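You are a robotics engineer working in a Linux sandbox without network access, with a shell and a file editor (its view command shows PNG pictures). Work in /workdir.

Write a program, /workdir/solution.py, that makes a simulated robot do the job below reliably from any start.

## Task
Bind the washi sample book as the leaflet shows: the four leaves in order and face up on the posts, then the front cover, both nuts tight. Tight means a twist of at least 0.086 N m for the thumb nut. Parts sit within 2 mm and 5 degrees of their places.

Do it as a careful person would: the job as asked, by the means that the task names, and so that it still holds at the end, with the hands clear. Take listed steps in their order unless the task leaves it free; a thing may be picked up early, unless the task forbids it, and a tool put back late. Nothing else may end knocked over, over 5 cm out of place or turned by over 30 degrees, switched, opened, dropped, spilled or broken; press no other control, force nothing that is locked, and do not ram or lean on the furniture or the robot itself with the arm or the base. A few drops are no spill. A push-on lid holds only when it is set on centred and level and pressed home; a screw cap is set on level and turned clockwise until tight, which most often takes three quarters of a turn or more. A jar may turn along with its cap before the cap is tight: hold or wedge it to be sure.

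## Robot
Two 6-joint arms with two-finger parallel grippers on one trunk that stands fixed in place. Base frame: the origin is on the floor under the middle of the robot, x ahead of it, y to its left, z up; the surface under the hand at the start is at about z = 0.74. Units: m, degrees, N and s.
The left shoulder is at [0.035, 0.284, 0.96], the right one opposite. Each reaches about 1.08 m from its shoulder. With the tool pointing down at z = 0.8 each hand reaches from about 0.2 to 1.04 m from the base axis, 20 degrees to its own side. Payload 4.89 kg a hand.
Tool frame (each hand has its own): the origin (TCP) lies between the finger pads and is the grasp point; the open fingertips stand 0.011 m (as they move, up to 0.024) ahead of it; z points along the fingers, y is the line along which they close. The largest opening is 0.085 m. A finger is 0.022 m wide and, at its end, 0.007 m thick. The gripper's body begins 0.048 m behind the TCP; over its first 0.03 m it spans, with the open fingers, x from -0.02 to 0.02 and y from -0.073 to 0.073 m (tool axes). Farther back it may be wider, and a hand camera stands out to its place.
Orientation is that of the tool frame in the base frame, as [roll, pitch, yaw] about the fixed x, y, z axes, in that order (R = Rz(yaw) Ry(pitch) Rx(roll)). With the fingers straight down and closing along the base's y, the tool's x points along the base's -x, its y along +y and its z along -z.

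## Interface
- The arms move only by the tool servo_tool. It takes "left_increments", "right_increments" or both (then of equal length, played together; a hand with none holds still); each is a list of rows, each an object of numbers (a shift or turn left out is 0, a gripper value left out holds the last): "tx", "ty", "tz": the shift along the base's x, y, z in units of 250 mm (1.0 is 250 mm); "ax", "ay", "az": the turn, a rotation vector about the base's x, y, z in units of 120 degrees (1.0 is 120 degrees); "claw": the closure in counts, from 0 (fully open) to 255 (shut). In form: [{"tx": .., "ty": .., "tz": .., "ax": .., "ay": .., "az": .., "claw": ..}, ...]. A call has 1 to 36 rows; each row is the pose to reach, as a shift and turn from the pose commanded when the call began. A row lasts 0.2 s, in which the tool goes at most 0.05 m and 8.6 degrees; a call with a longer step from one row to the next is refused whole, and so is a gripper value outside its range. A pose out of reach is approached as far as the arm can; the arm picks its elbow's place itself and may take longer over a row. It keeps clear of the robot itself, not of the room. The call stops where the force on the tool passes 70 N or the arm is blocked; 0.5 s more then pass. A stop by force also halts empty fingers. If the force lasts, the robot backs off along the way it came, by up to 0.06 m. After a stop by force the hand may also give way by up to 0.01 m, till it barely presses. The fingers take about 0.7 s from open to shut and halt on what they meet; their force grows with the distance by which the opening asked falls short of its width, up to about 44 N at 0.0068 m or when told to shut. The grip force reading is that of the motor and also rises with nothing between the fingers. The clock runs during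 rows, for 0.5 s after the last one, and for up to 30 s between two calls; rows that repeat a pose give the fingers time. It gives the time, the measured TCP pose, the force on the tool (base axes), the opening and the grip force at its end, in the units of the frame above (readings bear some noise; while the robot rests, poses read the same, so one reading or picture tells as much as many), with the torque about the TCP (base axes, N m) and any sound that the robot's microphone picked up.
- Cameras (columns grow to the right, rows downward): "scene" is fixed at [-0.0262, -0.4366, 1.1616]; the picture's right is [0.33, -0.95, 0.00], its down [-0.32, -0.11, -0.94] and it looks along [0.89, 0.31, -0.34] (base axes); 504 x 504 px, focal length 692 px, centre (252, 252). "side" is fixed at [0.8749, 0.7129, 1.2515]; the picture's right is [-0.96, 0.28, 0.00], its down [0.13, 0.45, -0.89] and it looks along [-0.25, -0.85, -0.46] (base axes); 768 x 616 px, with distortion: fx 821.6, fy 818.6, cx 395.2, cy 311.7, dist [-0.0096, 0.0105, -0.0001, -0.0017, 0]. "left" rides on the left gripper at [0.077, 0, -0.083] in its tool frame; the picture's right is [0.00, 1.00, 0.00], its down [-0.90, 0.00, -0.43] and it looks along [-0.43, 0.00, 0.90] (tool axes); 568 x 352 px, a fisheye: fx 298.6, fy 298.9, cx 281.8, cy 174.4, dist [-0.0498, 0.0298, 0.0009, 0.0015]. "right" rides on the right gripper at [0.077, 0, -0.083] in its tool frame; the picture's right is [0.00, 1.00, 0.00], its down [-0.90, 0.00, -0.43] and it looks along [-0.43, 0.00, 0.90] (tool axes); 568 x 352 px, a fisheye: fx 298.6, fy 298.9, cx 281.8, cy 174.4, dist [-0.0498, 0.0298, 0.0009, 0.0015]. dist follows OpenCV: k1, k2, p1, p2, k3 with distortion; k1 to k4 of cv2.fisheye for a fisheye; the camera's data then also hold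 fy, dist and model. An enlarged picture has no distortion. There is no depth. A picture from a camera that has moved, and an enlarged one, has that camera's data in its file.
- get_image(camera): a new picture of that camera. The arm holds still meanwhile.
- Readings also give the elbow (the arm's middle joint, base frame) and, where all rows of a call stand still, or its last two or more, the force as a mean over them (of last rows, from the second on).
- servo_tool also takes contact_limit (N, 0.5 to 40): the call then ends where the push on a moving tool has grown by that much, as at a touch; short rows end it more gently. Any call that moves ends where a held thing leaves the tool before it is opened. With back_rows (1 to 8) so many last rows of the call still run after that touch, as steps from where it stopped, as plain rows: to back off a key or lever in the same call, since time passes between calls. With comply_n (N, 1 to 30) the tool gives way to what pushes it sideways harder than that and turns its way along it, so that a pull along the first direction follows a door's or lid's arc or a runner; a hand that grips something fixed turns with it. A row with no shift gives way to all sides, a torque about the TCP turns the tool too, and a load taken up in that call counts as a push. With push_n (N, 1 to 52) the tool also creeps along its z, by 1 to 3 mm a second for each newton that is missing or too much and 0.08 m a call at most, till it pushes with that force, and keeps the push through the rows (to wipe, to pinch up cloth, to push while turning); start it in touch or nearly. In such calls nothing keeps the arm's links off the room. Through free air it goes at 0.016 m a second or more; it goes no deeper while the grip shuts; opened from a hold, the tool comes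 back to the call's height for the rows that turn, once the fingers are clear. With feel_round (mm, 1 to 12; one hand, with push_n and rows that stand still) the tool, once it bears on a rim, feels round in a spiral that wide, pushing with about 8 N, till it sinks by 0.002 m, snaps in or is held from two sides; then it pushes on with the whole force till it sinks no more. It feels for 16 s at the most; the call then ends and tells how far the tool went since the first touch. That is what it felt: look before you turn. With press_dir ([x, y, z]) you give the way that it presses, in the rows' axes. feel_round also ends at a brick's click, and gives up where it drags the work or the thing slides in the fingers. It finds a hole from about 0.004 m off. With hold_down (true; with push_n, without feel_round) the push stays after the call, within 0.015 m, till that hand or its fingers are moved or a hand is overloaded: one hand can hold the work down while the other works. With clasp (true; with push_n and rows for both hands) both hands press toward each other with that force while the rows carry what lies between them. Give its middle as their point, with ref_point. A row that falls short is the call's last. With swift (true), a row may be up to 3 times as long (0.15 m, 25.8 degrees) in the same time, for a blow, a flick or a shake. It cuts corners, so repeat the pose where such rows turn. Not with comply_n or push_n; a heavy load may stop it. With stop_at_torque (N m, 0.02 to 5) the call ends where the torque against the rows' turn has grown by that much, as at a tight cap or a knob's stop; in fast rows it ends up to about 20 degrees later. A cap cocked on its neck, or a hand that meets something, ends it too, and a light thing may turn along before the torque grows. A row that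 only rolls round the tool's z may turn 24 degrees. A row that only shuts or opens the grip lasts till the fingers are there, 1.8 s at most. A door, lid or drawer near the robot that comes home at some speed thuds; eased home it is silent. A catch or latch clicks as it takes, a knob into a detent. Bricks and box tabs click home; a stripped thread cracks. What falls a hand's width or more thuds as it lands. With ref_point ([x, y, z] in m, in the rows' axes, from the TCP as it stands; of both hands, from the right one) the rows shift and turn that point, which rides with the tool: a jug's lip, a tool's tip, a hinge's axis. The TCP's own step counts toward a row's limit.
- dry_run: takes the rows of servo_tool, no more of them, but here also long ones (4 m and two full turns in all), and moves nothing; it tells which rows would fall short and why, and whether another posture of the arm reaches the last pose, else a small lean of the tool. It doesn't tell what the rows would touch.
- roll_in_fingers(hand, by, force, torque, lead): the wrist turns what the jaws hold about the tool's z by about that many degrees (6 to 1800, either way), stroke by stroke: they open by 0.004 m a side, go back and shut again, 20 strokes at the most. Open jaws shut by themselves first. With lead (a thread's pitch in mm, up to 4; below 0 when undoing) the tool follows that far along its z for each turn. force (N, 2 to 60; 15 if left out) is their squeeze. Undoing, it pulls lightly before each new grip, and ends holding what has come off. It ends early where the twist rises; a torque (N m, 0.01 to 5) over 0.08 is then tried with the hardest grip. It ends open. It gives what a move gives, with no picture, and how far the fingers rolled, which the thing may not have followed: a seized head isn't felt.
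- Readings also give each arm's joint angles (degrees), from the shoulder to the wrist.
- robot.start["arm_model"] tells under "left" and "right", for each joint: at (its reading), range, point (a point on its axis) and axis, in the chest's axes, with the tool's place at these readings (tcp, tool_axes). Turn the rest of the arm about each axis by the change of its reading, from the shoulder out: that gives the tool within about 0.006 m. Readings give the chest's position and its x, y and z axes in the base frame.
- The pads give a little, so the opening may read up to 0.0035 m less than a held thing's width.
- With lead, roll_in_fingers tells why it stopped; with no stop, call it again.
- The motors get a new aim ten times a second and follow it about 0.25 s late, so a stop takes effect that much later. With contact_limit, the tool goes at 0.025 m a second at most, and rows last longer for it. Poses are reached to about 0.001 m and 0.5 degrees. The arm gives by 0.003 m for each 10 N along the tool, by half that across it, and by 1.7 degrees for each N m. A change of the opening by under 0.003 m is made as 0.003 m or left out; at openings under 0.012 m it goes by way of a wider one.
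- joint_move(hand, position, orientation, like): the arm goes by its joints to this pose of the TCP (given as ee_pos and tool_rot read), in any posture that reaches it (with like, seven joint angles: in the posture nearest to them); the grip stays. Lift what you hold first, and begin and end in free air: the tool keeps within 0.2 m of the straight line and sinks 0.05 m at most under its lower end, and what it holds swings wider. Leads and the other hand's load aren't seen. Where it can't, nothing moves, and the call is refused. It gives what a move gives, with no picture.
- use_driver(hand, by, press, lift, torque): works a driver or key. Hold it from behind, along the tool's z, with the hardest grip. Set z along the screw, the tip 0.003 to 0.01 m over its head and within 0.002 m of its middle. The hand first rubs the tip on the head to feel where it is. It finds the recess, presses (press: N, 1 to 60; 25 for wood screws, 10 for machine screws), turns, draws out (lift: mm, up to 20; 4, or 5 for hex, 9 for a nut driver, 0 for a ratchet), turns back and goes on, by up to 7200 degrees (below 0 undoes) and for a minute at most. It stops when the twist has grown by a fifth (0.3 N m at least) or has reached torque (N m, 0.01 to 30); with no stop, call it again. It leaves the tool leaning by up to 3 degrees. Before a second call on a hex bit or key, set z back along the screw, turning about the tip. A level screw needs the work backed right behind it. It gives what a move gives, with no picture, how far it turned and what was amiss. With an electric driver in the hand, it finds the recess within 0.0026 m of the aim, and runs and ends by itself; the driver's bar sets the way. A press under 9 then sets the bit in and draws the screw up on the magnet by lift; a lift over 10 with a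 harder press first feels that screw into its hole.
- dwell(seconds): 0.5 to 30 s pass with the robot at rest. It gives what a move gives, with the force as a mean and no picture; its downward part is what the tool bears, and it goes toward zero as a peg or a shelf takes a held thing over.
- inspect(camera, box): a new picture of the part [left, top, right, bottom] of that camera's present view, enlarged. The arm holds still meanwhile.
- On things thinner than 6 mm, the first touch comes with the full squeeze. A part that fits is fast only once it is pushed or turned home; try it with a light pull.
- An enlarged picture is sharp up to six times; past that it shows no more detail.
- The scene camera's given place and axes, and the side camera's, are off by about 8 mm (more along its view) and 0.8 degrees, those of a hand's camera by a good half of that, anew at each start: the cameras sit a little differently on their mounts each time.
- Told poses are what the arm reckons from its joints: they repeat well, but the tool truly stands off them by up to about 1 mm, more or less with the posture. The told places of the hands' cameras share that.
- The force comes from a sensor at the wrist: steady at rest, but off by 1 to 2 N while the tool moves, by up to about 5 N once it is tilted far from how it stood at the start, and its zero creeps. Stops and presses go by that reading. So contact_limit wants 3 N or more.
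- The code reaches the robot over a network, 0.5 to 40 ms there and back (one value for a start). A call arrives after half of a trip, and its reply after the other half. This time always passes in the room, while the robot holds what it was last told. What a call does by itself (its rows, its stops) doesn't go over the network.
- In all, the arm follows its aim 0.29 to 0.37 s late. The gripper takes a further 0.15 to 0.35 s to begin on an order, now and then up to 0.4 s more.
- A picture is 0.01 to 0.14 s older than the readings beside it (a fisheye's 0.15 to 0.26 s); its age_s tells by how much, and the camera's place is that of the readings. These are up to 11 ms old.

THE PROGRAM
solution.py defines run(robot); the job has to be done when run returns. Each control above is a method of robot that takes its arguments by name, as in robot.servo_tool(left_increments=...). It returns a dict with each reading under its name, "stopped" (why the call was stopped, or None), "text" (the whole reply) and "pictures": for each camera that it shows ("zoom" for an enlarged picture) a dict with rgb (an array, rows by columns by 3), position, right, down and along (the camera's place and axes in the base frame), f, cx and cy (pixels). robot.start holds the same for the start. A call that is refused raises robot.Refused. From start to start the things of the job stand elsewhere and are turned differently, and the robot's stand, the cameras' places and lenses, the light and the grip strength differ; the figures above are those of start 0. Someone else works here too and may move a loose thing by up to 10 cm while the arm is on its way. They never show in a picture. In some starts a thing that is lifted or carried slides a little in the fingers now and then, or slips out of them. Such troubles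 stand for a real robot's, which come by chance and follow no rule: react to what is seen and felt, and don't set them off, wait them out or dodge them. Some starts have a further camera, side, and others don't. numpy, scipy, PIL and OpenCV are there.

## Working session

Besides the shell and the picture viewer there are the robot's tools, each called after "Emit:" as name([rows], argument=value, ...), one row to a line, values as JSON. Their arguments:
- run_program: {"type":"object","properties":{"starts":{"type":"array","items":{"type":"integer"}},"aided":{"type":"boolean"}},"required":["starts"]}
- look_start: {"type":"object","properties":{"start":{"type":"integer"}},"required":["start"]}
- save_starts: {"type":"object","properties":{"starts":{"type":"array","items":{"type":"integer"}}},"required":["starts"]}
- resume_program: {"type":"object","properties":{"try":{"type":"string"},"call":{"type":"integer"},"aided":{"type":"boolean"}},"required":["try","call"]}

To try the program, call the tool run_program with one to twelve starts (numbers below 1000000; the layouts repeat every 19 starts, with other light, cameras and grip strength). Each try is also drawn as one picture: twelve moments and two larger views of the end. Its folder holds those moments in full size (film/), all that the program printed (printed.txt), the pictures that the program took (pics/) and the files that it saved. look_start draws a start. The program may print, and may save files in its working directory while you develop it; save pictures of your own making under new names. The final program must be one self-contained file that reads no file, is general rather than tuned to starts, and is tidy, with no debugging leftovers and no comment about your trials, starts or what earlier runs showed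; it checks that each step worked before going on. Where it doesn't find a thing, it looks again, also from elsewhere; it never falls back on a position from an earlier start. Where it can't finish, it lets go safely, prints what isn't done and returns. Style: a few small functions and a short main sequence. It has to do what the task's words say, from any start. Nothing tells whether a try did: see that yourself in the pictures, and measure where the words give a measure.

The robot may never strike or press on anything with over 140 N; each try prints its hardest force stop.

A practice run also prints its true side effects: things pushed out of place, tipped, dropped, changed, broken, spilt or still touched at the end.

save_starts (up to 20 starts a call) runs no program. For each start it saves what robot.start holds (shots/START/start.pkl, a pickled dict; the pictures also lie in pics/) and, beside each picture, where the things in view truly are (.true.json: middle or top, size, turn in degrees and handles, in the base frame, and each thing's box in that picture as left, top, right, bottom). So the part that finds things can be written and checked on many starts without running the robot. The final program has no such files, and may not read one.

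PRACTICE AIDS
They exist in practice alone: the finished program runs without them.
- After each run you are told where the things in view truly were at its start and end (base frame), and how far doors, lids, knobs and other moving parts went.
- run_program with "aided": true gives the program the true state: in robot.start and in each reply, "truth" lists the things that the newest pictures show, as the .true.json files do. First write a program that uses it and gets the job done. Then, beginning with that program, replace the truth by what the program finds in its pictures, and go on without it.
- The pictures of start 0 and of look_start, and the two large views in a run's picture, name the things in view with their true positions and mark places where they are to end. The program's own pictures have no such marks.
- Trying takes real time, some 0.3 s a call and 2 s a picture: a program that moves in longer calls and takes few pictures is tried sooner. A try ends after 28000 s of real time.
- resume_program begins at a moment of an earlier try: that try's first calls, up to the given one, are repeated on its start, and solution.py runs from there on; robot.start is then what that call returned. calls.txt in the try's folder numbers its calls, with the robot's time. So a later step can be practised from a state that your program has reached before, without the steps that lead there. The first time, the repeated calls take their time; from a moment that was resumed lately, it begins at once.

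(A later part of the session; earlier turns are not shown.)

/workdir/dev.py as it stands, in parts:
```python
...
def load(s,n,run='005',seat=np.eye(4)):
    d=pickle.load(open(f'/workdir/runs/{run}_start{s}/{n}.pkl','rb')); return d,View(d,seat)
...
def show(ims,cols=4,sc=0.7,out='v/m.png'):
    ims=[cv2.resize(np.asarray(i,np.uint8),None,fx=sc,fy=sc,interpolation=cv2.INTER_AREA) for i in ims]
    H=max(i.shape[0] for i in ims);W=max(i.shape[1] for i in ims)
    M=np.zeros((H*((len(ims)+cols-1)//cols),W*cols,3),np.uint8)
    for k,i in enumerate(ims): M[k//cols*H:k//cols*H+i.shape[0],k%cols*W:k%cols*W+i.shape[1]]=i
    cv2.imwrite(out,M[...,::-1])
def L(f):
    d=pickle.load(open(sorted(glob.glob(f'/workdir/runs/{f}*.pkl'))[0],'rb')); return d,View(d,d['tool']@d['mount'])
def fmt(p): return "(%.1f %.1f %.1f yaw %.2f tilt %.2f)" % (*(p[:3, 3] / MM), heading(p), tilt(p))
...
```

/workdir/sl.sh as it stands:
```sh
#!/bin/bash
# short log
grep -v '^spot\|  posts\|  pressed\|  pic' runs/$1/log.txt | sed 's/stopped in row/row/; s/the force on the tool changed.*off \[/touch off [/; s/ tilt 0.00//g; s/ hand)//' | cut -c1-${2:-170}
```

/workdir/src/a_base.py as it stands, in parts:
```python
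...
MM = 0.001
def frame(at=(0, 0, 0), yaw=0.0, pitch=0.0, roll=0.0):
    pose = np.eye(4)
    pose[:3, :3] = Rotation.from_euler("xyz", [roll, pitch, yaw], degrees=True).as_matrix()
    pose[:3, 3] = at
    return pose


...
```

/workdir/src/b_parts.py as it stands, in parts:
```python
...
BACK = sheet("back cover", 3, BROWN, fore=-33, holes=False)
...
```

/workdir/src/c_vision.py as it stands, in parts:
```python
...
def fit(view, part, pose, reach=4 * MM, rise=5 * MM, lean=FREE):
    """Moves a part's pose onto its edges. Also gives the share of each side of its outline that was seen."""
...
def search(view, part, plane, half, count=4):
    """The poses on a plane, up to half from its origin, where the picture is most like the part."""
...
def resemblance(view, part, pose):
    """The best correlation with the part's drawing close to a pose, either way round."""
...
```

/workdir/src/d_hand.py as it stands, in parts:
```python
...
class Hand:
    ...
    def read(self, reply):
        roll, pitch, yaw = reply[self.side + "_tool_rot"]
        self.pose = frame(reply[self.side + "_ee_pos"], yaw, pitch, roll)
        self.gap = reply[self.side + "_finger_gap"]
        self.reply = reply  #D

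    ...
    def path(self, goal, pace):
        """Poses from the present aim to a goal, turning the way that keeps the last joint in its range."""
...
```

```bash
cd /workdir && cat src/f_sheets.py src/g_*.py src/h_main.py dev.py
```

```text
# ---------------------------------------------------------------- putting sheets on the posts

BITE = 5 * MM


def sheet_grip(part, flip, lean):
    """The tool's pose in a sheet's frame: across its width, clear of its tab, with the fingertips just below it."""
    along = -np.sign(part.tab) * 13 * MM if part.tab and abs(part.tab) < 30 else 0
    tool = frame(pitch=lean) @ downward((0, 0, 0), flip)
    tips = apply(tool, fingertips(part.width))
    return frame((along - tips[:, 0].mean(), 0, -BITE - tips[:, 2].min())) @ tool


def beside(desk, hand, grip):
    """Where to hold a sheet so that the camera shows it and the book together."""
    return hand.level(desk.book, CARRY + 2 * MM) @ frame((-20 * MM * np.sign(grip[0, 0]), -75 * MM, 0))


def plan_grip(desk, part, place):
    """The hand and the grip that serve best both where a sheet lies and over the book."""
    def cost(choice):
        hand, flip, lean = choice
        grip = sheet_grip(part, flip, lean)
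        stations = [hand.level(place, 0), hand.level(place, 60 * MM), desk.book, beside(desk, hand, grip)]
        strain = hand.strain([pose @ grip for pose in stations])
        return 1000 * max(strain - 1, 0) + strain + abs(lean) / 20

    hand, flip, lean = min(((hand, flip, lean) for hand in desk.hands.values() for flip in (0, 180)
                            for lean in range(-30, 31, 3)), key=cost)
    log("plan", part.name, hand.side, flip, lean, cost((hand, flip, lean)))  #D
    return hand, sheet_grip(part, flip, lean)


def find_sheet(desk, part):
    """Brings a hand over a sheet; gives the hand, its grip and the sheet's pose."""
    for guess in desk.sightings(part):
        hand, grip = plan_grip(desk, part, guess)
        desk.travel(hand, hand.level(guess, 57 * MM) @ grip)
        place = measure(hand.look(apply(guess, 1.15 * part.points)), part, guess, hand.mat + np.array([16, 9, 2]) * MM)
        if place is not None:
            return hand, grip, levelled(place) if tilt(place) < 1.5 else place
    raise Unfinished(f"the {part.name} was not found")


def pick_sheet(desk, hand, part, grip, place):
    """Takes a sheet by its long edges, with the fingertips clear of what it lies on."""
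    on_book = np.linalg.norm(place[:2, 3] - desk.book[:2, 3]) < 0.05
    floor = hand.mat + (desk.height() if on_book else 0) + 0.3 * MM
    tool = lifted(place @ grip, max(floor - apply(place @ grip, fingertips(part.width))[:, 2].min(), 0))
    hand.move(lifted(tool, 15 * MM), part.width + PLAY, rest=2)
    hand.lower(15 * MM, 5 * MM)
    return hand.take(part, place)


def thread_sheet(desk, hand, part):
    """Lowers the held sheet over the posts and lets it go there; false if that did not work."""
    for _ in range(4):
        if not hand.carry(beside(desk, hand, inverse(hand.held))):
            return False
        sheet = hand.pose @ hand.held
        view = hand.look(np.r_[apply(sheet, part.points), apply(hand.level(desk.book, desk.height()), BACK.points)])
        sheet = measure(view, part, sheet, [sheet[2, 3]])
        if sheet is None or not see_book(desk, hand, view, desk.book):
            return False
        log("held", fmt(hand.held), "->", fmt(inverse(hand.pose) @ sheet))  #D
        hand.held = inverse(hand.pose) @ sheet
        hand.carry(lifted(desk.book, POST_HEIGHT + part.thickness + 10 * MM))
        hand.aim_load(lifted(desk.book, POST_HEIGHT + part.thickness + 2.5 * MM))
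        hand.lower(apply(hand.pose, fingertips(part.width))[:, 2].min() - hand.mat - desk.height() - 1 * MM)
        below_tips = desk.book[2, 3] + POST_HEIGHT - (hand.pose @ hand.held)[2, 3] + part.thickness
        log("lowered", "%.1f" % (below_tips / MM), sense(hand))  #D
        if hand.holding() and below_tips > 2.5 * MM:
            hand.let_go()
            return True
        hand.rise(hand.aim[2, 3] + 12 * MM, 5 * MM)
    return False


def lies_on_stack(desk, hand, part, pose):
    if pose is None:
        return False
    error = inverse(hand.level(desk.book, desk.height() + part.thickness)) @ pose
    log("on stack?", fmt(error))  #D
    return np.linalg.norm(error[:2, 3]) < 5 * MM and abs(error[2, 3]) < 2 * MM and tilt(error) < 2 and abs(heading(error)) < 5


def see_bound(desk, hand, part):
    """Backs off from a sheet that was let go, and looks whether it has dropped into its place."""
    hand.move(lifted(hand.aim, 35 * MM), pace=15 * MM, rest=2)
    expected = hand.level(desk.book, desk.height() + part.thickness)
    view = hand.look(apply(expected, 1.1 * part.points))
    return lies_on_stack(desk, hand, part, measure(view, part, expected, [expected[2, 3]], [LEVEL]))


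def bind(desk, part):
    for _ in range(ATTEMPTS):
        hand, grip, place = find_sheet(desk, part)
        if lies_on_stack(desk, hand, part, place) or (pick_sheet(desk, hand, part, grip, place)
                                                      and thread_sheet(desk, hand, part) and see_bound(desk, hand, part)):
            desk.bound.append(part)
            return
        recover(desk)
    raise Unfinished(f"the {part.name} could not be put on the posts")


# ---------------------------------------------------------------- screwing on the nuts

NUT_BITE = 6.5 * MM
PITCH = 0.8 * MM
TIGHT = 0.125


def post_tip(desk, hole):
    return apply(desk.book, hole + [0, 0, POST_HEIGHT])


def over_nut(nut):
    """Where the TCP is when the fingers hold a nut by its upper part."""
    return nut[:3, 3] + [0, 0, finger_length(NUT.width) - NUT_BITE]


def see_nut(view, guess):
    """A nut's pose close to a guess, or None."""
    nut, shares = find_nut(view, guess)
    log("  nut", fmt(guess), "->", fmt(nut), shares)  #D
    return nut if shares.min() > 0.6 else None


def look_at_nut(hand, guess):
    return see_nut(hand.look(apply(guess, 1.3 * NUT.points)), guess)


def pick_nut(desk, hole, twist):
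    """Takes a loose nut; gives the hand that holds it, or None."""
    for guess in desk.sightings(NUT):
        if min(np.linalg.norm(guess[:2, 3] - post_tip(desk, other)[:2]) for other in HOLES) < 20 * MM:
            continue
        hand = min(desk.hands.values(), key=lambda hand: hand.strain(
            [hand.twisted(at, 0) for at in (guess[:3, 3], post_tip(desk, hole))] + [book_viewpoint(hand, desk.book)]))
        guess = hand.level(guess, NUT.thickness)
        desk.travel(hand, hand.twisted(over_nut(guess) + [0, 0, 35 * MM], twist), 50 * MM)
        view = hand.look(apply(guess, 3 * NUT.points))
        nut = next((see_nut(view, pose) for pose in search(view, NUT, guess, 20 * MM, 1)), None)
        if nut is None:
            continue
        nut = levelled(nut)
        hand.move(hand.twisted(over_nut(nut) + [0, 0, 15 * MM], twist), NUT.width + PLAY, rest=1)
        hand.lower(15 * MM, 5 * MM)
        return hand if hand.take(NUT, frame(nut[:3, 3], heading(hand.aim))) else None
    raise Unfinished("a nut was not found")


def set_nut(desk, hand, hole):
    """Sets the held nut on a post and lets it go; gives its pose there, or None."""
    viewpoint = book_viewpoint(hand, desk.book)
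    if not hand.carry(viewpoint @ hand.held):
        return None
    if not see_book(desk, hand, hand.look(apply(hand.level(desk.book, desk.height()), 1.3 * BACK.points)), desk.book):
        return None
    tip, length = post_tip(desk, hole), BACK.thickness + POST_HEIGHT - desk.height()
    for _ in range(4):
        if not hand.carry(frame(tip, heading(viewpoint)) @ frame((-16 * MM, 0, NUT.thickness + 6 * MM))):
            return None
        view = hand.look(np.r_[apply(hand.pose @ hand.held, NUT.points), tip + NUT.points])
        nut, (found, margin) = see_nut(view, hand.pose @ hand.held), find_post(view, tip, length)
        log("  post", (found - tip) / MM, "margin %.2f" % margin)  #D
        if nut is None or margin < 1.4:
            return None
        tip = found
        hand.held = inverse(hand.pose) @ nut @ frame(yaw=heading(viewpoint) - heading(nut))
        log("held", fmt(hand.held))  #D
        hand.aim_load(frame(tip + [0, 0, NUT.thickness + 2.5 * MM], heading(viewpoint)))
        hand.lower(8 * MM, 1.5 * MM)
        nut = hand.pose @ hand.held
        sunk = tip[2] + NUT.thickness - nut[2, 3]
        log("set", "sunk %.2f" % (sunk / MM), (nut[:2, 3] - tip[:2]) / MM, sense(hand))  #D
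        if hand.holding() and sunk > 1.2 * MM:
            hand.let_go()
            return nut
        hand.rise(hand.aim[2, 3] + 6 * MM)
    return None


def stroke(hand, nut, gap, press, degrees, step, torque):
    """Turns a nut once by the wrist. The press keeps the book from turning along. True if the torque was reached."""
    hand.move(downward(over_nut(nut), heading(hand.aim)), rest=1)
    hand.set_gap(gap)
    hand.play([lifted(hand.aim, -press)] * 2)
    log("  pressed", fmt(hand.pose), sense(hand))  #D
    start = heading(hand.pose)  #D
    hand.roll(degrees, step, PITCH, stop_at_torque=torque)
    reached = "torque" in hand.stop
    log("  turned %.0f" % ((start - heading(hand.pose)) % 360), reached, fmt(hand.pose), sense(hand))  #D
    hand.play([hand.pose] * 4, NUT.width + PLAY)
    return reached


def screw_down(desk, hand, nut):
    """Runs a nut down its post and tightens it; true once it is seen to be seated and has twice borne the torque."""
    seat = hand.mat + desk.height() + NUT.thickness
    seated, proofs, misses = False, 0, 0
    for _ in range(24):
        hand.move(downward(over_nut(nut), heading(hand.aim)))
        hand.roll(hand.posture(hand.aim)[2] - 155, 23)
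        hand.move(hand.aim, rest=1)
        nut = look_at_nut(hand, levelled(nut))
        if nut is None or tilt(nut) > 12:
            return False
        log("nut over seat %.2f" % ((nut[2, 3] - seat) / MM), "seated", seated, "proofs", proofs)  #D
        if nut[2, 3] > seat + 1.5 * MM:
            seated, proofs = False, 0
        if proofs == 2:
            return True
        if not seated:
            seated = stroke(hand, nut, NUT.width - SQUEEZE, 4.5 * MM, 305, 8.5, 0.06)
        elif stroke(hand, nut, 0, 7 * MM, 45, 3, TIGHT if misses < 4 else 0.85 * TIGHT):
            proofs += 1
        else:
            misses += 1
    return False


def fasten(desk, hole):
    for attempt in range(ATTEMPTS):
        hand = pick_nut(desk, hole, (0, 70, -70)[attempt % 3])
        nut = set_nut(desk, hand, hole) if hand else None
        if nut is not None and screw_down(desk, hand, nut):
            desk.views = []
            return
        recover(desk)
    raise Unfinished("a nut could not be screwed tight")


def run(robot):
    desk = Desk(robot)
    try:
        prepare(desk)
        for part in LEAFLET_ORDER:
            bind(desk, part)
        for hole in HOLES:
            fasten(desk, hole)
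        print("The book is bound and both nuts are tight.")
    except (Unfinished, robot.Refused) as trouble:
        print("Not finished:", trouble)
    for hand in desk.hands.values():
        hand.put_back()
        hand.park()
import pickle,time,glob,os,sys
for f in ('a_base','b_parts','b_view','c_vision'): exec(open(f'/workdir/src/{f}.py').read())
np.set_printoptions(precision=2,suppress=True,linewidth=200)
PARTS={'back':BACK,'blue':BLUE,'green':GREEN,'yellow':YELLOW,'pink':PINK,'front':FRONT,'thumb':NUT}
def load(s,n,run='005',seat=np.eye(4)):
    d=pickle.load(open(f'/workdir/runs/{run}_start{s}/{n}.pkl','rb')); return d,View(d,seat)
def tpose(t):
    k=t['name'].split()[0]
    z={'back':.751}.get(k,t['foot_top_z'][1])
    return frame([*t['centre'][:2],z],t['yaw'])@frame((0,0.004*(k not in('front','thumb')),0))
def overlay(v,P,pose,img=None,col=(255,0,0)):
    img=np.ascontiguousarray(v.picture['rgb']).copy() if img is None else img
    for p in v.project(apply(pose,P.points)):
        if np.all(abs(p)<5000): cv2.circle(img,tuple(np.round(p*16).astype(int).tolist()),14,col,-1,cv2.LINE_AA,4)
    return img
def show(ims,cols=4,sc=0.7,out='v/m.png'):
    ims=[cv2.resize(np.asarray(i,np.uint8),None,fx=sc,fy=sc,interpolation=cv2.INTER_AREA) for i in ims]
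    H=max(i.shape[0] for i in ims);W=max(i.shape[1] for i in ims)
    M=np.zeros((H*((len(ims)+cols-1)//cols),W*cols,3),np.uint8)
    for k,i in enumerate(ims): M[k//cols*H:k//cols*H+i.shape[0],k%cols*W:k%cols*W+i.shape[1]]=i
    cv2.imwrite(out,M[...,::-1])
def L(f):
    d=pickle.load(open(sorted(glob.glob(f'/workdir/runs/{f}*.pkl'))[0],'rb')); return d,View(d,d['tool']@d['mount'])
def fmt(p): return "(%.1f %.1f %.1f yaw %.2f tilt %.2f)" % (*(p[:3, 3] / MM), heading(p), tilt(p))
def crop(v,tip,found=None,half=7*MM,step=0.06*MM,r=1.5*MM):
    i=np.clip(v.plan(frame(tip),half,step),0,255).astype(np.uint8)
    if found is not None:
        c=(found-tip)[:2]/step+len(i)//2
        cv2.circle(i,tuple(np.round(c*16).astype(int).tolist()),int(r/step*16),(255,0,0),1,cv2.LINE_AA,4)
    return i
```

```bash
cd /workdir && ./sl.sh 017_start9 | head -80; ls runs/017_start9 | head -50
```

```text
  measure back cover (640.2 -8.4 748.2 yaw 46.34 tilt 0.29) [1.  0.9 1.  1. ] like 0.96 True
  measure back cover (636.7 -4.9 748.2 yaw 46.35 tilt 0.33) [1.   0.94 1.   1.  ] like 0.96 True
   STOP left 21.8 row 17 (left: touch off [-0.22  0.14 24.2 ] F [0.8, 0.5, 2.0] T [-0.06, 0.09, 0.02] gap 0.0188 grip 0.0
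  measure back cover (632.3 -7.9 748.4 yaw 46.39 tilt 0.35) [1. 1. 1. 1.] like 0.97 True
calib left [-3.39  1.29 -1.85] [-0.36 -0.15  0.31] (641.9 -14.4 750.9 yaw -133.98 tilt 0.05) [0.05 0.12 0.19]
  measure back cover (637.6 -12.9 751.5 yaw -134.41 tilt 0.59) [0.94 1.   1.   1.  ] like 0.96 True
  measure back cover (640.0 -18.6 752.0 yaw -134.41 tilt 0.47) [0.9 1.  1.  1. ] like 0.97 True
   STOP right 48.6 row 16 (right: touch off [-0.03  0.65 24.3 ] F [0.5, 0.1, 0.6] T [0.0, 0.08, 0.01] gap 0.0180 grip 0.1
  measure back cover (646.3 -17.1 751.7 yaw -134.41 tilt 0.57) [1. 1. 1. 1.] like 0.97 True
calib right [1.83 4.62 2.41] [ 0.53  0.47 -0.01] (642.3 -14.2 751.0 yaw -134.21 tilt 0.11) [0.06 0.12 0.2 ]
plan blue leaf left 0 0 0.8709119597746046
  measure blue leaf (805.9 126.3 763.9 yaw -132.03 tilt 0.12) [1.   1.   1.   1.   0.83 1.  ] like 0.91 True
on stack? (-214.8 19.3 11.0 yaw 2.18)
gripped blue leaf F [0.0, 0.4, 1.0] T [-0.03, -0.02, 0.0] gap 0.0500 grip 17.1
   STOP left 78.7 row 11 (left: the held thing left the tool; the commanded pose is now the measured one off [ 3.72  1.91 -0.59] F [0.2, 0.6, 0.2] T [-0.06, 0.0, 0.0] gap
RECOVER
  measure back cover (642.6 -14.1 751.3 yaw -134.19) [0.99 1.   1.   1.  ] like 0.82 True
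  post [ 0.  -0.1  0. ] margin 2.12
  post [-0.1 -0.1  0. ] margin 1.94
  book (642.3 -14.2 751.0 yaw -134.21) -> (642.6 -14.2 751.3 yaw -134.24)
plan blue leaf left 0 0 0.7624997395271617
  measure blue leaf (630.7 62.2 750.0 yaw -134.48 tilt 0.04) [1. 1. 1. 1. 1. 1.] like 0.85 True
on stack? (-46.4 -61.8 -2.9 yaw -0.24)
gripped blue leaf F [0.7, -0.6, 4.2] T [-0.07, -0.1, 0.02] gap 0.0476 grip 1.8
RECOVER
  measure back cover (642.4 -13.8 751.1 yaw -134.07) [0.97 1.   1.   1.  ] like 0.82 True
  post [ 0.   -0.15  0.  ] margin 2.16
  post [-0.05 -0.2   0.  ] margin 1.93
  book (642.6 -14.2 751.3 yaw -134.24) -> (642.4 -14.0 751.1 yaw -134.07)
plan blue leaf left 0 0 0.7621228222066669
  measure blue leaf (630.6 62.2 750.0 yaw -134.48 tilt 0.01) [1. 1. 1. 1. 1. 1.] like 0.86 True
on stack? (-46.6 -61.5 -2.9 yaw -0.41)
gripped blue leaf F [0.7, -0.8, 4.1] T [-0.1, -0.07, 0.02] gap 0.0476 grip 1.7
RECOVER
  measure back cover (642.0 -13.3 751.3 yaw -133.90) [0.97 1.   1.   1.  ] like 0.81 True
  post [ 0.  -0.1  0. ] margin 2.16
  post [-0.1 -0.1  0. ] margin 1.90
  book (642.4 -14.0 751.1 yaw -134.07) -> (642.0 -13.4 751.3 yaw -133.95)
plan blue leaf left 0 0 0.7612826413596347
  measure blue leaf (630.9 62.1 750.1 yaw -134.48 tilt 0.02) [1. 1. 1. 1. 1. 1.] like 0.85 True
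on stack? (-46.7 -60.4 -2.8 yaw -0.53)
gripped blue leaf F [0.9, -0.5, 4.4] T [-0.13, -0.06, 0.02] gap 0.0476 grip 1.7
RECOVER
  measure back cover (642.1 -13.1 751.1 yaw -133.77) [0.99 1.   1.   1.  ] like 0.80 True
  post [ 0.   -0.15  0.  ] margin 2.12
  post [-0.1 -0.1  0. ] margin 1.88
  book (642.0 -13.4 751.3 yaw -133.95) -> (642.0 -13.2 751.1 yaw -133.84)
plan blue leaf left 0 0 0.7611645193441801
  measure blue leaf (630.6 62.4 750.0 yaw -134.47 tilt 0.05) [1. 1. 1. 1. 1. 1.] like 0.85 True
on stack? (-46.5 -60.6 -2.9 yaw -0.63)
gripped blue leaf F [0.4, -1.0, 5.0] T [-0.08, 0.02, 0.0] gap 0.0476 grip 0.9
RECOVER
  measure back cover (641.9 -12.9 751.1 yaw -133.81) [0.97 1.   1.   1.  ] like 0.79 True
  post [ 0.05 -0.05  0.  ] margin 2.16
  post [-0.05 -0.15  0.  ] margin 1.89
  book (642.0 -13.2 751.1 yaw -133.84) -> (641.9 -13.0 751.1 yaw -133.81)
plan blue leaf left 0 0 0.7608685995526779
  measure blue leaf (630.6 62.2 750.0 yaw -134.53 tilt 0.03) [1. 1. 1. 1. 1. 1.] like 0.85 True
on stack? (-46.5 -60.2 -2.9 yaw -0.72)
gripped blue leaf F [0.9, -0.6, 4.0] T [-0.14, -0.1, 0.05] gap 0.0476 grip 1.6
RECOVER
  measure back cover (641.5 -12.5 751.3 yaw -133.63) [0.99 1.   1.   1.  ] like 0.79 True
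  post [ 0.05 -0.1   0.  ] margin 2.10
  post [-0.05 -0.1   0.  ] margin 1.94
  book (641.9 -13.0 751.1 yaw -133.81) -> (641.5 -12.6 751.3 yaw -133.67)
calls.txt
film
film.png
log.txt
p001_survey.pkl
p002_calibrate.pkl
p003_calibrate.pkl
p004_calibrate.pkl
p005_calibrate.pkl
p006_calibrate.pkl
p007_calibrate.pkl
p008_survey.pkl
p009_find_sheet.pkl
p010_check_book.pkl
p011_survey.pkl
p012_find_sheet.pkl
p013_check_book.pkl
p014_survey.pkl
p015_find_sheet.pkl
p016_check_book.pkl
p017_survey.pkl
p018_find_sheet.pkl
p019_check_book.pkl
p020_survey.pkl
p021_find_sheet.pkl
p022_check_book.pkl
p023_survey.pkl
p024_find_sheet.pkl
p025_check_book.pkl
pics
printed.txt
solution.py
```

```bash
cd /workdir && cat runs/017_start13/log.txt | cut -c1-260 | head -90
```

```text
  pic 1 survey left 5.4 land [ 0.3  0.5 -0.1]
spot back cover [('(641.7 -57.3 751.0 yaw 165.00 tilt 0.00)', 0.95, True), ('(886.6 2.4 751.0 yaw 45.00 tilt 0.00)', 0.77, False), ('(341.5 -80.4 751.0 yaw -135.00 tilt 0.00)', 0.65, True), ('(508.4 -251.4 751.0 yaw 50.00 tilt 0.00)', 0.63, False)]
  pic 2 calibrate left 11.2 land [ 0.02  0.33 -0.3 ]
  measure back cover (641.4 -51.1 751.7 yaw -14.87 tilt 0.28) [1.   0.94 1.   1.  ] like 0.97 True
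  posts [array([0.  , 0.01], dtype=float32), array([0.45, 0.92], dtype=float32)]
  pic 3 calibrate left 15.2 land [-0.5   0.03 -0.1 ]
  measure back cover (643.3 -50.4 751.7 yaw -14.95 tilt 0.24) [1. 1. 1. 1.] like 0.95 True
  posts [array([0.18, 0.  ], dtype=float32), array([1., 1.], dtype=float32)]
   STOP left 21.6 stopped in row 17 (left hand): the force on the tool changed by as much as was asked; the commanded pose now l off [-0.1  -0.17 24.2 ] F [-1.4, 0.8, 1.4] T [-0.11, -0.21, 0.02] gap 0.0181 grip 0.1
  pic 4 calibrate left 26.1 land [ 0.06  0.23 -0.3 ]
  measure back cover (640.6 -55.9 751.6 yaw 165.16 tilt 0.40) [1. 1. 1. 1.] like 0.95 True
  posts [array([1., 1.], dtype=float32), array([0., 0.], dtype=float32)]
calib left [ 0.64 -1.42  0.02] [ 0.12 -0.24 -0.12] (639.8 -57.3 750.9 yaw 165.12 tilt 0.11) [0.12 0.24 0.48]
spot back cover [('(641.7 -57.3 751.0 yaw 165.00 tilt 0.00)', 0.95, True), ('(886.6 2.4 751.0 yaw 45.00 tilt 0.00)', 0.77, False), ('(341.5 -80.4 751.0 yaw -135.00 tilt 0.00)', 0.65, True), ('(508.4 -251.4 751.0 yaw 50.00 tilt 0.00)', 0.63, False)]
  pic 5 calibrate right 38.2 land [ 0.58 -0.06 -0.5 ]
  measure back cover (636.4 -42.5 748.3 yaw -14.94 tilt 1.04) [1.   0.04 0.   1.  ] like 0.74 True
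  measure back cover (636.3 -42.7 748.9 yaw -15.00 tilt 0.00) [1.   0.03 0.   1.  ] like 0.74 True
  pic 6 survey right 41.4 land [-0.4 -0.1 -0.2]
spot back cover [('(645.8 -47.4 751.0 yaw -15.00 tilt 0.00)', 0.89, True), ('(909.6 7.3 751.0 yaw 45.00 tilt 0.00)', 0.73, True), ('(343.2 -300.3 751.0 yaw -45.00 tilt 0.00)', 0.72, True), ('(447.1 -404.3 751.0 yaw -45.00 tilt 0.00)', 0.7, True)]
  pic 7 calibrate right 46.7 land [ 0.37 -0.12 -0.8 ]
  measure back cover (636.1 -42.9 750.0 yaw -14.95 tilt 0.98) [1.   0.04 0.   1.  ] like 0.74 True
  measure back cover (636.1 -43.0 750.6 yaw -15.01 tilt 0.00) [1.   0.03 0.   1.  ] like 0.75 True
  pic 8 survey left 55.6 land [0.2 0.4 0. ]
spot back cover [('(639.4 -57.1 750.9 yaw 165.00 tilt 0.00)', 0.96, True), ('(887.8 6.5 750.9 yaw 45.00 tilt 0.00)', 0.81, False), ('(750.6 137.4 750.9 yaw 50.00 tilt 0.00)', 0.67, False), ('(1067.9 457.3 750.9 yaw -85.00 tilt 0.00)', 0.65, True)]
  pic 9 calibrate right 65.2 land [ 0.12 -0.09 -0.5 ]
  measure back cover (636.4 -42.3 747.4 yaw -14.87 tilt 1.24) [1.   0.04 0.   1.  ] like 0.73 True
  measure back cover (636.4 -42.5 748.1 yaw -14.95 tilt 0.00) [1.   0.03 0.   1.  ] like 0.73 True
  pic 10 survey right 68.8 land [ 0.2 -0.1 -0.5]
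spot back cover [('(648.7 -48.4 751.0 yaw 165.00 tilt 0.00)', 0.89, True), ('(917.3 22.0 751.0 yaw 45.00 tilt 0.00)', 0.76, True), ('(450.6 -406.5 751.0 yaw -45.00 tilt 0.00)', 0.69, True), ('(380.6 -332.3 751.0 yaw -45.00 tilt 0.00)', 0.65, True)]
  pic 11 calibrate right 74.5 land [ 0.6  -0.02 -0.4 ]
  measure back cover (650.9 -48.3 753.3 yaw -15.04 tilt 1.57) [1.   0.06 0.82 0.  ] like 0.75 True
  measure back cover (654.0 -49.0 752.0 yaw -14.96 tilt 0.00) [1.   0.03 0.82 0.  ] like 0.74 True
  pic 12 survey left 83.5 land [-0.1  0.2  0.1]
spot back cover [('(652.9 -49.7 750.9 yaw -15.00 tilt 0.00)', 0.71, True), ('(1051.1 429.3 750.9 yaw 25.00 tilt 0.00)', 0.67, True), ('(750.7 127.5 750.9 yaw 50.00 tilt 0.00)', 0.63, False), ('(285.8 230.2 750.9 yaw 85.00 tilt 0.00)', 0.64, True)]
  pic 13 calibrate right 93.1 land [ 0.17 -0.06 -0.6 ]
  measure back cover (652.2 -47.9 753.5 yaw -14.98 tilt 0.21) [1.   0.07 1.   0.  ] like 0.77 True
  measure back cover (653.7 -48.1 752.2 yaw -14.96 tilt 0.00) [1.   0.04 1.   0.  ] like 0.76 True
  pic 14 survey right 98.2 land [-0.4 -0.3 -0.8]
spot back cover [('(646.8 -59.6 751.0 yaw 165.00 tilt 0.00)', 0.9, True), ('(908.0 5.8 751.0 yaw 45.00 tilt 0.00)', 0.73, True), ('(978.7 332.8 751.0 yaw -15.00 tilt 0.00)', 0.61, False), ('(174.9 504.2 751.0 yaw 85.00 tilt 0.00)', 0.46, False)]
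  pic 15 calibrate right 105.2 land [ 0.02  0.2  -0.9 ]
  measure back cover (653.1 -47.2 750.8 yaw -15.16 tilt 1.64) [1.   0.07 0.86 0.  ] like 0.75 True
  measure back cover (653.0 -47.5 752.8 yaw -14.93 tilt 0.00) [1.   0.04 0.86 0.  ] like 0.77 True
  pic 16 survey left 114.0 land [-0.2 -0.2 -0.1]
spot back cover [('(639.9 -57.0 750.9 yaw 165.00 tilt 0.00)', 0.95, True), ('(884.8 2.7 750.9 yaw 45.00 tilt 0.00)', 0.78, False), ('(749.8 132.3 750.9 yaw 50.00 tilt 0.00)', 0.65, False), ('(339.6 -80.0 750.9 yaw -135.00 tilt 0.00)', 0.65, True)]
  pic 17 calibrate right 122.9 land [ 0.18 -0.19 -0.4 ]
  measure back cover (636.4 -42.3 747.7 yaw -14.86 tilt 1.64) [1.   0.04 0.   1.  ] like 0.73 True
  measure back cover (636.4 -42.6 748.8 yaw -14.97 tilt 0.00) [1.   0.04 0.   1.  ] like 0.74 True
```

```bash
cd /workdir && cat > /tmp/a.py <<'E'
exec(open('/workdir/dev.py').read())
ims=[]
for n in ('p002','p005','p007','p011'):
    d,v=L('017_start13/'+n); print(d['rgb'].shape); ims.append(d['rgb'])
show(ims,2,0.7)
E
python3 /tmp/a.py
```

```text
(568, 568, 3)
(568, 568, 3)
(568, 568, 3)
(568, 568, 3)
```

View /workdir/v/m.png

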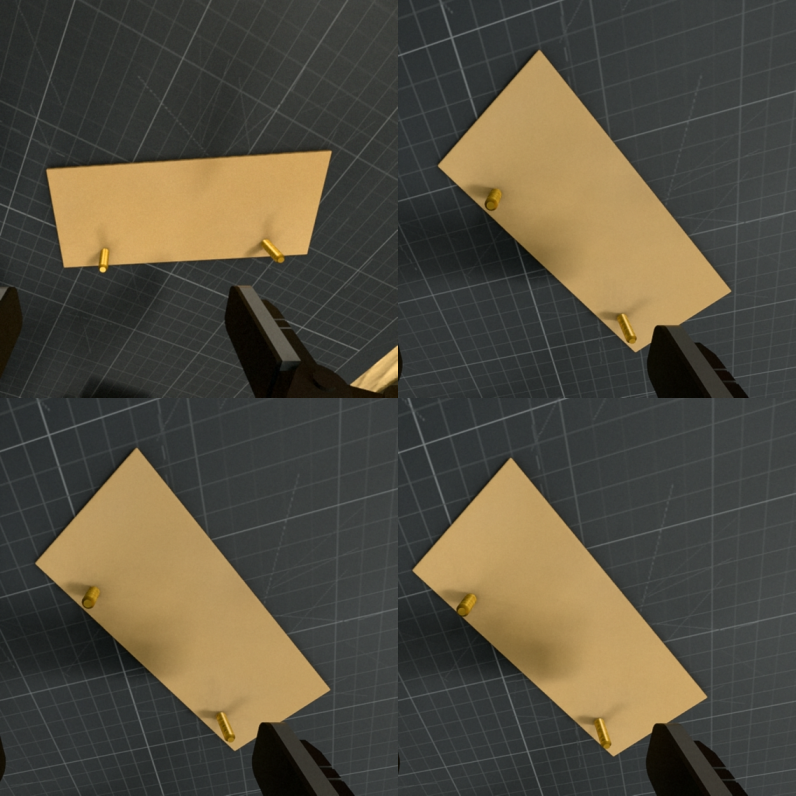

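```bash
cd /workdir && cat > /tmp/a.py <<'E'
exec(open('/workdir/dev.py').read())
for n in ('p005','p007','p011','p013'):
    d,v=L('017_start13/'+n)
    for h in (-16,-8,0,8,16):
        for st in search(v,BACK,frame((0.642,-0.05,0.751+h*MM)),25*MM,1):
            p,s=fit(v,BACK,st); p2,s2=fit(v,BACK,st,reach=8*MM,rise=10*MM)
            print(n,h,'%.2f'%resemblance(v,BACK,st),fmt(p),s,'|',fmt(p2),s2)
E
python3 /tmp/a.py; ./sl.sh 017_start7 | grep -v 'post \|  book\|back cover' | tail -42
```

```text
p005 -16 0.71 (635.7 -41.0 738.1 yaw -14.98 tilt 0.59) [1.   0.03 0.   1.  ] | (635.8 -41.7 742.6 yaw -15.16 tilt 1.50) [1.   0.06 0.   1.  ]
p005 -8 0.71 (635.9 -41.9 743.8 yaw -15.09 tilt 0.76) [1.   0.06 0.   1.  ] | (636.0 -41.9 744.0 yaw -15.06 tilt 0.53) [1.   0.07 0.   1.  ]
p005 0 0.75 (636.7 -43.0 751.6 yaw -14.80 tilt 2.90) [1.   0.04 0.   1.  ] | (637.4 -45.7 768.5 yaw -15.06 tilt 0.60) [1.   1.   0.71 1.  ]
p005 8 0.82 (637.4 -45.7 768.5 yaw -15.06 tilt 0.60) [1.   1.   0.71 1.  ] | (637.4 -45.7 768.5 yaw -15.06 tilt 0.60) [1.   1.   0.71 1.  ]
p005 16 0.94 (637.4 -45.7 768.5 yaw -15.06 tilt 0.60) [1.   1.   0.71 1.  ] | (637.4 -45.7 768.5 yaw -15.06 tilt 0.60) [1.   1.   0.71 1.  ]
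p007 -16 0.71 (635.1 -41.1 737.7 yaw -14.99 tilt 0.58) [1.   0.03 0.   1.  ] | (635.3 -41.8 742.2 yaw -15.15 tilt 1.37) [1.   0.06 0.   1.  ]
p007 -8 0.72 (635.5 -42.0 743.3 yaw -15.05 tilt 0.35) [1.   0.06 0.   1.  ] | (635.5 -42.0 743.3 yaw -15.05 tilt 0.35) [1.   0.06 0.   1.  ]
p007 0 0.75 (636.1 -42.9 750.0 yaw -14.95 tilt 1.02) [1.   0.04 0.   1.  ] | (637.3 -45.5 768.2 yaw -15.07 tilt 0.52) [1.   1.   0.75 1.  ]
p007 8 0.82 (637.3 -45.5 768.2 yaw -15.07 tilt 0.52) [1.   1.   0.75 1.  ] | (637.3 -45.5 768.2 yaw -15.07 tilt 0.52) [1.   1.   0.75 1.  ]
p007 16 0.94 (637.3 -45.5 768.2 yaw -15.07 tilt 0.52) [1.   1.   0.75 1.  ] | (637.3 -45.5 768.2 yaw -15.07 tilt 0.52) [1.   1.   0.75 1.  ]
p011 -16 0.70 (664.6 -51.2 739.7 yaw -15.02 tilt 1.13) [1.   0.01 0.82 0.  ] | (661.0 -50.4 743.1 yaw -15.03 tilt 1.34) [1.   0.06 0.82 0.  ]
p011 -8 0.70 (658.9 -50.0 746.4 yaw -14.99 tilt 0.53) [1.   0.06 0.82 0.  ] | (656.6 -49.4 746.6 yaw -15.08 tilt 2.23) [1.   0.06 0.86 0.  ]
p011 0 0.74 (650.9 -48.3 753.3 yaw -15.04 tilt 1.58) [1.   0.06 0.82 0.  ] | (637.3 -45.5 768.7 yaw -14.98 tilt 0.44) [1.   0.93 0.86 1.  ]
p011 8 0.80 (637.3 -45.5 768.7 yaw -14.98 tilt 0.44) [1.   0.93 0.86 1.  ] | (637.3 -45.5 768.7 yaw -14.98 tilt 0.44) [1.   0.93 0.86 1.  ]
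p011 16 0.94 (637.3 -45.5 768.7 yaw -14.98 tilt 0.44) [1.   0.93 0.86 1.  ] | (637.3 -45.5 768.7 yaw -14.98 tilt 0.44) [1.   0.93 0.86 1.  ]
p013 -16 0.72 (661.1 -48.9 742.1 yaw -15.19 tilt 2.10) [1.   0.06 1.   0.  ] | (657.7 -48.3 745.2 yaw -15.24 tilt 2.45) [1.   0.04 1.   0.  ]
p013 -8 0.72 (656.4 -48.0 745.5 yaw -15.35 tilt 3.44) [1.   0.06 1.   0.  ] | (656.6 -48.3 747.2 yaw -15.15 tilt 1.74) [1.   0.06 1.   0.  ]
p013 0 0.76 (652.2 -47.8 753.4 yaw -14.99 tilt 0.29) [1.   0.07 1.   0.  ] | (637.4 -45.7 768.5 yaw -15.02 tilt 0.59) [1.   0.99 1.   1.  ]
p013 8 0.81 (637.4 -45.7 768.5 yaw -15.02 tilt 0.59) [1.   0.99 1.   1.  ] | (637.4 -45.7 768.5 yaw -15.02 tilt 0.59) [1.   0.99 1.   1.  ]
p013 16 0.95 (637.4 -45.7 768.5 yaw -15.02 tilt 0.58) [1.   0.99 1.   1.  ] | (637.4 -45.7 768.5 yaw -15.02 tilt 0.59) [1.   0.99 1.   1.  ]
  measure green leaf (707.9 121.0 754.7 yaw 145.09) [0.77 1.   1.   1.   0.5  0.67] like 0.86 True
on stack? (0.3 0.0 0.2 yaw -0.21)
plan yellow leaf left 0 0 0.9725598529602405
  measure yellow leaf (915.4 165.7 763.3 yaw -137.00 tilt 0.24) [0.52 0.89 1.   1.   0.67 0.92] like 0.84 True
on stack? (-144.9 -154.9 6.8 yaw 77.71)
gripped yellow leaf F [-0.5, 0.2, 0.9] T [-0.02, -0.07, 0.01] gap 0.0500 grip 18.1
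   STOP left 157.7 row 9 (left: the held thing left the tool; the commanded pose is now the measured one off [44.65 -6.84 -0.21] F [0.2, -0.5, 0.6] T [0.09, 0.02, -0.01] 
RECOVER
  measure green leaf (707.7 121.5 754.4 yaw 144.92) [0.57 0.94 1.   1.   0.67 0.33] like 0.87 True
plan yellow leaf left 0 0 0.8972010086409374
  measure yellow leaf (858.9 167.7 763.6 yaw -168.24 tilt 0.19) [0.91 0.94 1.   0.96 0.83 0.5 ] like 0.81 True
on stack? (-97.5 -123.8 7.1 yaw 46.52)
gripped yellow leaf F [0.0, 1.0, 8.1] T [0.11, -0.14, -0.02] gap 0.0431 grip 0.7
RECOVER
  measure green leaf (707.8 121.2 754.9 yaw 145.02) [0.61 0.83 1.   1.   0.67 0.58] like 0.86 True
plan yellow leaf left 0 0 0.8984950390145726
  measure yellow leaf (858.4 166.7 763.5 yaw -168.07 tilt 0.21) [0.91 0.92 1.   1.   0.83 0.67] like 0.81 True
on stack? (-97.6 -122.8 7.0 yaw 46.61)
gripped yellow leaf F [-1.5, 2.0, 7.6] T [-0.04, -0.15, -0.01] gap 0.0435 grip 1.4
   STOP left 226.3 row 5 (left: the held thing left the tool; the commanded pose is now the measured one off [ 0.01  0.14 -4.4 ] F [0.3, -0.3, -0.7] T [0.04, 0.04, -0.02]
RECOVER
  measure green leaf (707.9 121.4 754.5 yaw 144.93) [0.74 0.95 1.   1.   0.58 0.5 ] like 0.86 True
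plan yellow leaf left 0 0 0.8974205786301956
  measure yellow leaf (858.0 164.3 763.6 yaw -168.75 tilt 0.16) [0.86 0.94 1.   0.92 0.83 0.67] like 0.81 True
on stack? (-98.5 -120.5 7.1 yaw 46.01)
gripped yellow leaf F [-0.8, 0.0, 8.3] T [0.23, 0.03, -0.01] gap 0.0452 grip 4.8
   STOP left 255.2 row 5 (left: the held thing left the tool; the commanded pose is now the measured one off [ 0.52 -0.37 -3.9 ] F [-0.9, -0.1, -0.5] T [0.01, -0.13, -0.0
RECOVER
  measure green leaf (707.7 121.5 754.4 yaw 144.93) [0.71 0.91 1.   1.   0.67 0.5 ] like 0.86 True
plan yellow leaf left 0 0 0.8963790284763146
  measure yellow leaf (857.5 166.7 763.7 yaw -168.68 tilt 0.10) [0.91 0.92 1.   0.96 0.83 0.58] like 0.81 True
on stack? (-96.9 -122.3 7.2 yaw 46.11)
gripped yellow leaf F [-1.6, 1.1, 6.0] T [0.13, -0.01, -0.01] gap 0.0467 grip 1.0
RECOVER
  measure green leaf (708.1 121.1 754.7 yaw 144.99) [0.78 0.84 1.   1.   0.58 0.5 ] like 0.86 True
plan yellow leaf left 0 0 0.8983386432328495
  measure yellow leaf (858.2 165.4 763.8 yaw -168.53 tilt 0.22) [0.91 0.92 1.   1.   0.75 0.75] like 0.81 True
on stack? (-98.0 -121.5 7.3 yaw 46.13)
   STOP left 306.4 row 8 (left: touch off [-0.63 -0.26 -0.07] F [-0.3, -0.5, 1.2] T [0.08, -0.07, -0.01] gap 0.0623 grip 0.0
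gripped yellow leaf F [-2.0, 1.2, 7.8] T [0.17, -0.15, -0.02] gap 0.0467 grip 2.6
RECOVER
  measure green leaf (708.0 121.3 754.7 yaw 144.96) [0.71 0.98 1.   1.   0.58 0.58] like 0.86 True
```

```bash
cd /workdir && ./sl.sh 017_start11 | grep -v 'post \|  book\|back cover' | tail -42;  ./sl.sh 017_start16 | grep -v 'post \|  book\|back cover' | tail -32
```

```text
   STOP left 21.6 row 17 (left: touch off [ 0.19 -0.21 24.5 ] F [0.5, 0.4, 0.6] T [-0.05, 0.06, 0.0] gap 0.0180 grip 0.5
calib left [ 1.49  0.52 -5.18] [0.43 0.3  0.15] (646.8 -62.0 751.2 yaw 138.10 tilt 0.07) [0.08 0.18 0.56]
   STOP right 49.1 row 17 (right: touch off [ 0.29  0.41 23.5 ] F [-0.4, 0.1, 0.8] T [-0.01, -0.07, 0.01] gap 0.0185 grip 0.1
calib right [ 1.96 -0.75 -2.54] [ 0.28 -0.06  0.13] (646.2 -61.3 750.2 yaw 137.89 tilt 0.04) [0.08 0.15 0.38]
plan blue leaf left 0 0 0.8961844640943852
  measure blue leaf (788.7 33.3 764.3 yaw -133.51 tilt 0.30) [1.   1.   1.   1.   0.67 1.  ] like 0.91 True
on stack? (-42.3 -165.8 11.1 yaw 88.60)
gripped blue leaf F [0.3, 0.2, 0.3] T [-0.02, 0.06, 0.0] gap 0.0499 grip 17.3
   STOP left 79.5 row 7 (left: the held thing left the tool; the commanded pose is now the measured one off [41.59 28.93  0.01] F [0.5, 0.5, -0.1] T [-0.06, 0.08, -0.01] 
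RECOVER
plan blue leaf left 0 0 0.8736052792061739
  measure blue leaf (763.1 23.3 765.1 yaw -159.24 tilt 1.72) [1.   1.   1.   0.96 0.83 0.92] like 0.87 True
on stack? (-29.5 -140.4 11.9 yaw 62.82 tilt 1.72)
   STOP left 109.9 row 2 (left: the held thing left the tool; the commanded pose is now the measured one off [ 0.52 -0.6   3.46] F [0.7, -0.6, 1.5] T [0.02, 0.04, -0.01] 
gripped blue leaf F [0.7, -0.6, 1.5] T [0.02, 0.04, -0.01] gap 0.0473 grip 0.1
RECOVER
plan blue leaf left 0 0 0.8717488862094219
  measure blue leaf (761.5 26.4 765.1 yaw -158.73 tilt 1.98) [1.   1.   1.   0.96 0.75 0.75] like 0.86 True
on stack? (-26.7 -142.4 11.9 yaw 63.40 tilt 1.98)
   STOP left 144.3 row 8 (left: touch off [-0.18  0.02  0.31] F [0.4, 0.5, 0.9] T [-0.06, 0.04, 0.0] gap 0.0624 grip 0.2
gripped blue leaf F [0.0, -0.9, 4.8] T [-0.08, 0.01, -0.03] gap 0.0475 grip 0.2
RECOVER
plan blue leaf left 0 0 0.8720585981077624
  measure blue leaf (761.9 27.1 765.1 yaw -158.61 tilt 2.02) [1.   1.   1.   0.96 0.75 0.83] like 0.86 True
on stack? (-26.3 -143.0 11.9 yaw 63.49 tilt 2.02)
gripped blue leaf F [0.3, -0.3, 5.6] T [-0.11, 0.0, -0.02] gap 0.0473 grip 0.9
RECOVER
plan blue leaf left 0 0 0.8692010834228726
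  measure blue leaf (760.9 28.0 764.9 yaw -158.66 tilt 1.98) [1.   1.   1.   0.96 0.83 0.92] like 0.86 True
on stack? (-24.8 -142.9 11.7 yaw 63.48 tilt 1.98)
   STOP left 211.7 row 1 (left: the held thing left the tool; the commanded pose is now the measured one off [ 0.61 -0.59  5.22] F [0.0, 0.4, 1.2] T [-0.01, 0.01, -0.02] 
gripped blue leaf F [0.0, 0.4, 1.2] T [-0.01, 0.01, -0.02] gap 0.0463 grip 0.1
RECOVER
plan blue leaf left 0 0 0.8717426583086779
  measure blue leaf (762.5 24.5 764.3 yaw -158.94 tilt 0.39) [1.   0.98 1.   0.96 0.75 1.  ] like 0.86 True
on stack? (-28.7 -141.4 11.1 yaw 63.10)
   STOP left 243.8 row 4 (left: the held thing left the tool; the commanded pose is now the measured one off [ 0.99 -0.57  4.52] F [-1.0, 0.5, 2.2] T [-0.07, 0.02, -0.03]
gripped blue leaf F [-1.0, 0.5, 2.2] T [-0.07, 0.02, -0.03] gap 0.0468 grip 0.1
RECOVER
plan blue leaf left 180 0 0.9161458147145324
  measure blue leaf (817.2 52.8 764.7 yaw -132.83 tilt 0.44) [0.99 0.95 1.   1.   0.5  0.33] like 0.75 True
on stack? (180.1 -70.7 11.8 yaw 169.41)
gripped blue leaf F [-0.1, 0.2, 1.1] T [-0.04, -0.03, 0.01] gap 0.0499 grip 17.5
   STOP left 84.1 row 29 (left: the held thing left the tool; the commanded pose is now the measured one off [-0.57 -0.08  0.41] F [0.0, 0.6, 0.3] T [-0.1, -0.01, -0.01] 
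RECOVER
plan blue leaf right 180 0 0.8063531182616581
  measure blue leaf (739.6 -86.8 750.0 yaw 57.21 tilt 0.18) [1. 1. 1. 1. 1. 1.] like 0.95 True
on stack? (20.4 -79.4 -2.9 yaw -0.72)
gripped blue leaf F [-0.5, -0.4, 4.6] T [0.01, 0.02, 0.0] gap 0.0476 grip 0.3
RECOVER
plan blue leaf right 180 0 0.8012979909537907
  measure blue leaf (739.0 -86.3 749.9 yaw 57.29 tilt 0.14) [1. 1. 1. 1. 1. 1.] like 0.96 True
on stack? (20.6 -78.6 -3.0 yaw -0.58)
gripped blue leaf F [-0.9, -0.7, 5.0] T [-0.04, -0.03, 0.01] gap 0.0464 grip 0.0
RECOVER
plan blue leaf right 180 0 0.8136594428335954
  measure blue leaf (739.1 -86.3 750.2 yaw 57.40 tilt 0.15) [1. 1. 1. 1. 1. 1.] like 0.94 True
on stack? (20.6 -78.7 -2.7 yaw -0.48)
   STOP right 174.8 row 2 (right: the held thing left the tool; the commanded pose is now the measured one off [0.33 0.65 2.2 ] F [-1.2, 0.6, 1.9] T [0.02, -0.05, 0.0] ga
gripped blue leaf F [-1.2, 0.6, 1.9] T [0.02, -0.05, 0.0] gap 0.0467 grip 0.2
RECOVER
plan blue leaf right 180 0 0.8037763264190603
  measure blue leaf (739.4 -86.3 750.2 yaw 57.49 tilt 0.16) [1.   1.   1.   1.   1.   0.92] like 0.96 True
on stack? (21.0 -79.0 -2.7 yaw -0.36)
gripped blue leaf F [-1.0, 0.6, 4.3] T [0.01, -0.08, -0.01] gap 0.0473 grip 0.2
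RECOVER
plan blue leaf right 180 0 0.8099841366062391
  measure blue leaf (739.6 -86.4 750.2 yaw 57.64 tilt 0.17) [1. 1. 1. 1. 1. 1.] like 0.96 True
on stack? (21.0 -79.3 -2.7 yaw -0.18)
gripped blue leaf F [-0.5, -0.1, 4.9] T [-0.06, 0.0, -0.02] gap 0.0473 grip 0.4
RECOVER
```

```bash
cd /workdir && cat xr.py; sed -n 20,60p runs/017_start9/calls.txt | cut -c1-200; cat runs/017_start9/printed.txt; python3 - <<'E'
import json
for t in json.load(open('/workdir/shots/0/pics/000_side.true.json' if __import__('os').path.exists('/workdir/shots/0/pics/000_side.true.json') else __import__('glob').glob('/workdir/shots/0/**/*side*.true.json',recursive=True)[0])): print(t)
E
```

```text
def resumed(robot):
    import glob
    for s in ('left','right'):
        robot.start.setdefault("pictures",{})[s]=robot.get_image(camera=s)["pictures"][s]
    desk=Desk(robot)
    desk.hands['left'].seat=screw(np.r_[np.array([-2.94,0.16,-1.24])*MM,np.radians([0.12,0.06,0.04])])
    desk.hands['right'].seat=screw(np.r_[np.array([-3.19,3.0,-11.04])*MM,np.radians([0.03,0.09,0.05])])
    desk.book=frame((0.6865,0.0435,0.7515),-109.0); desk.mat=0.7485; desk.bound=[BACK,*LEAFLET_ORDER]
    return desk
def st(h,tag): log(tag,h.reply['time'],fmt(h.pose),'F',h.force,'T',h.torque,'gap',h.gap,h.reply[h.side+'_grip_force'])
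20 48.6 s servo_tool
21 49.5 s servo_tool
22 53.1 s servo_tool
23 53.1 s inspect
24 58.8 s servo_tool
25 58.8 s get_image
26 63.9 s servo_tool
27 68.0 s servo_tool
28 68.0 s inspect
29 69.9 s servo_tool
30 72.2 s servo_tool
31 74.2 s servo_tool
32 76.1 s servo_tool
33 78.7 s servo_tool
34 79.5 s servo_tool
35 80.4 s servo_tool
36 83.7 s servo_tool
37 87.7 s servo_tool
38 87.7 s inspect
39 89.7 s servo_tool
40 93.2 s servo_tool
41 96.8 s servo_tool
42 96.8 s get_image
43 102.0 s servo_tool
44 102.0 s inspect
45 103.8 s servo_tool
46 106.1 s servo_tool
47 108.0 s servo_tool
48 110.0 s servo_tool
49 110.9 s servo_tool
50 111.7 s servo_tool
51 115.0 s servo_tool
52 119.1 s servo_tool
53 119.1 s inspect
54 122.6 s servo_tool
55 122.7 s get_image
56 127.3 s servo_tool
57 130.9 s servo_tool
58 131.0 s inspect
59 132.8 s servo_tool
60 135.1 s servo_tool
Not finished: the blue leaf could not be put on the posts
time_s
things
```

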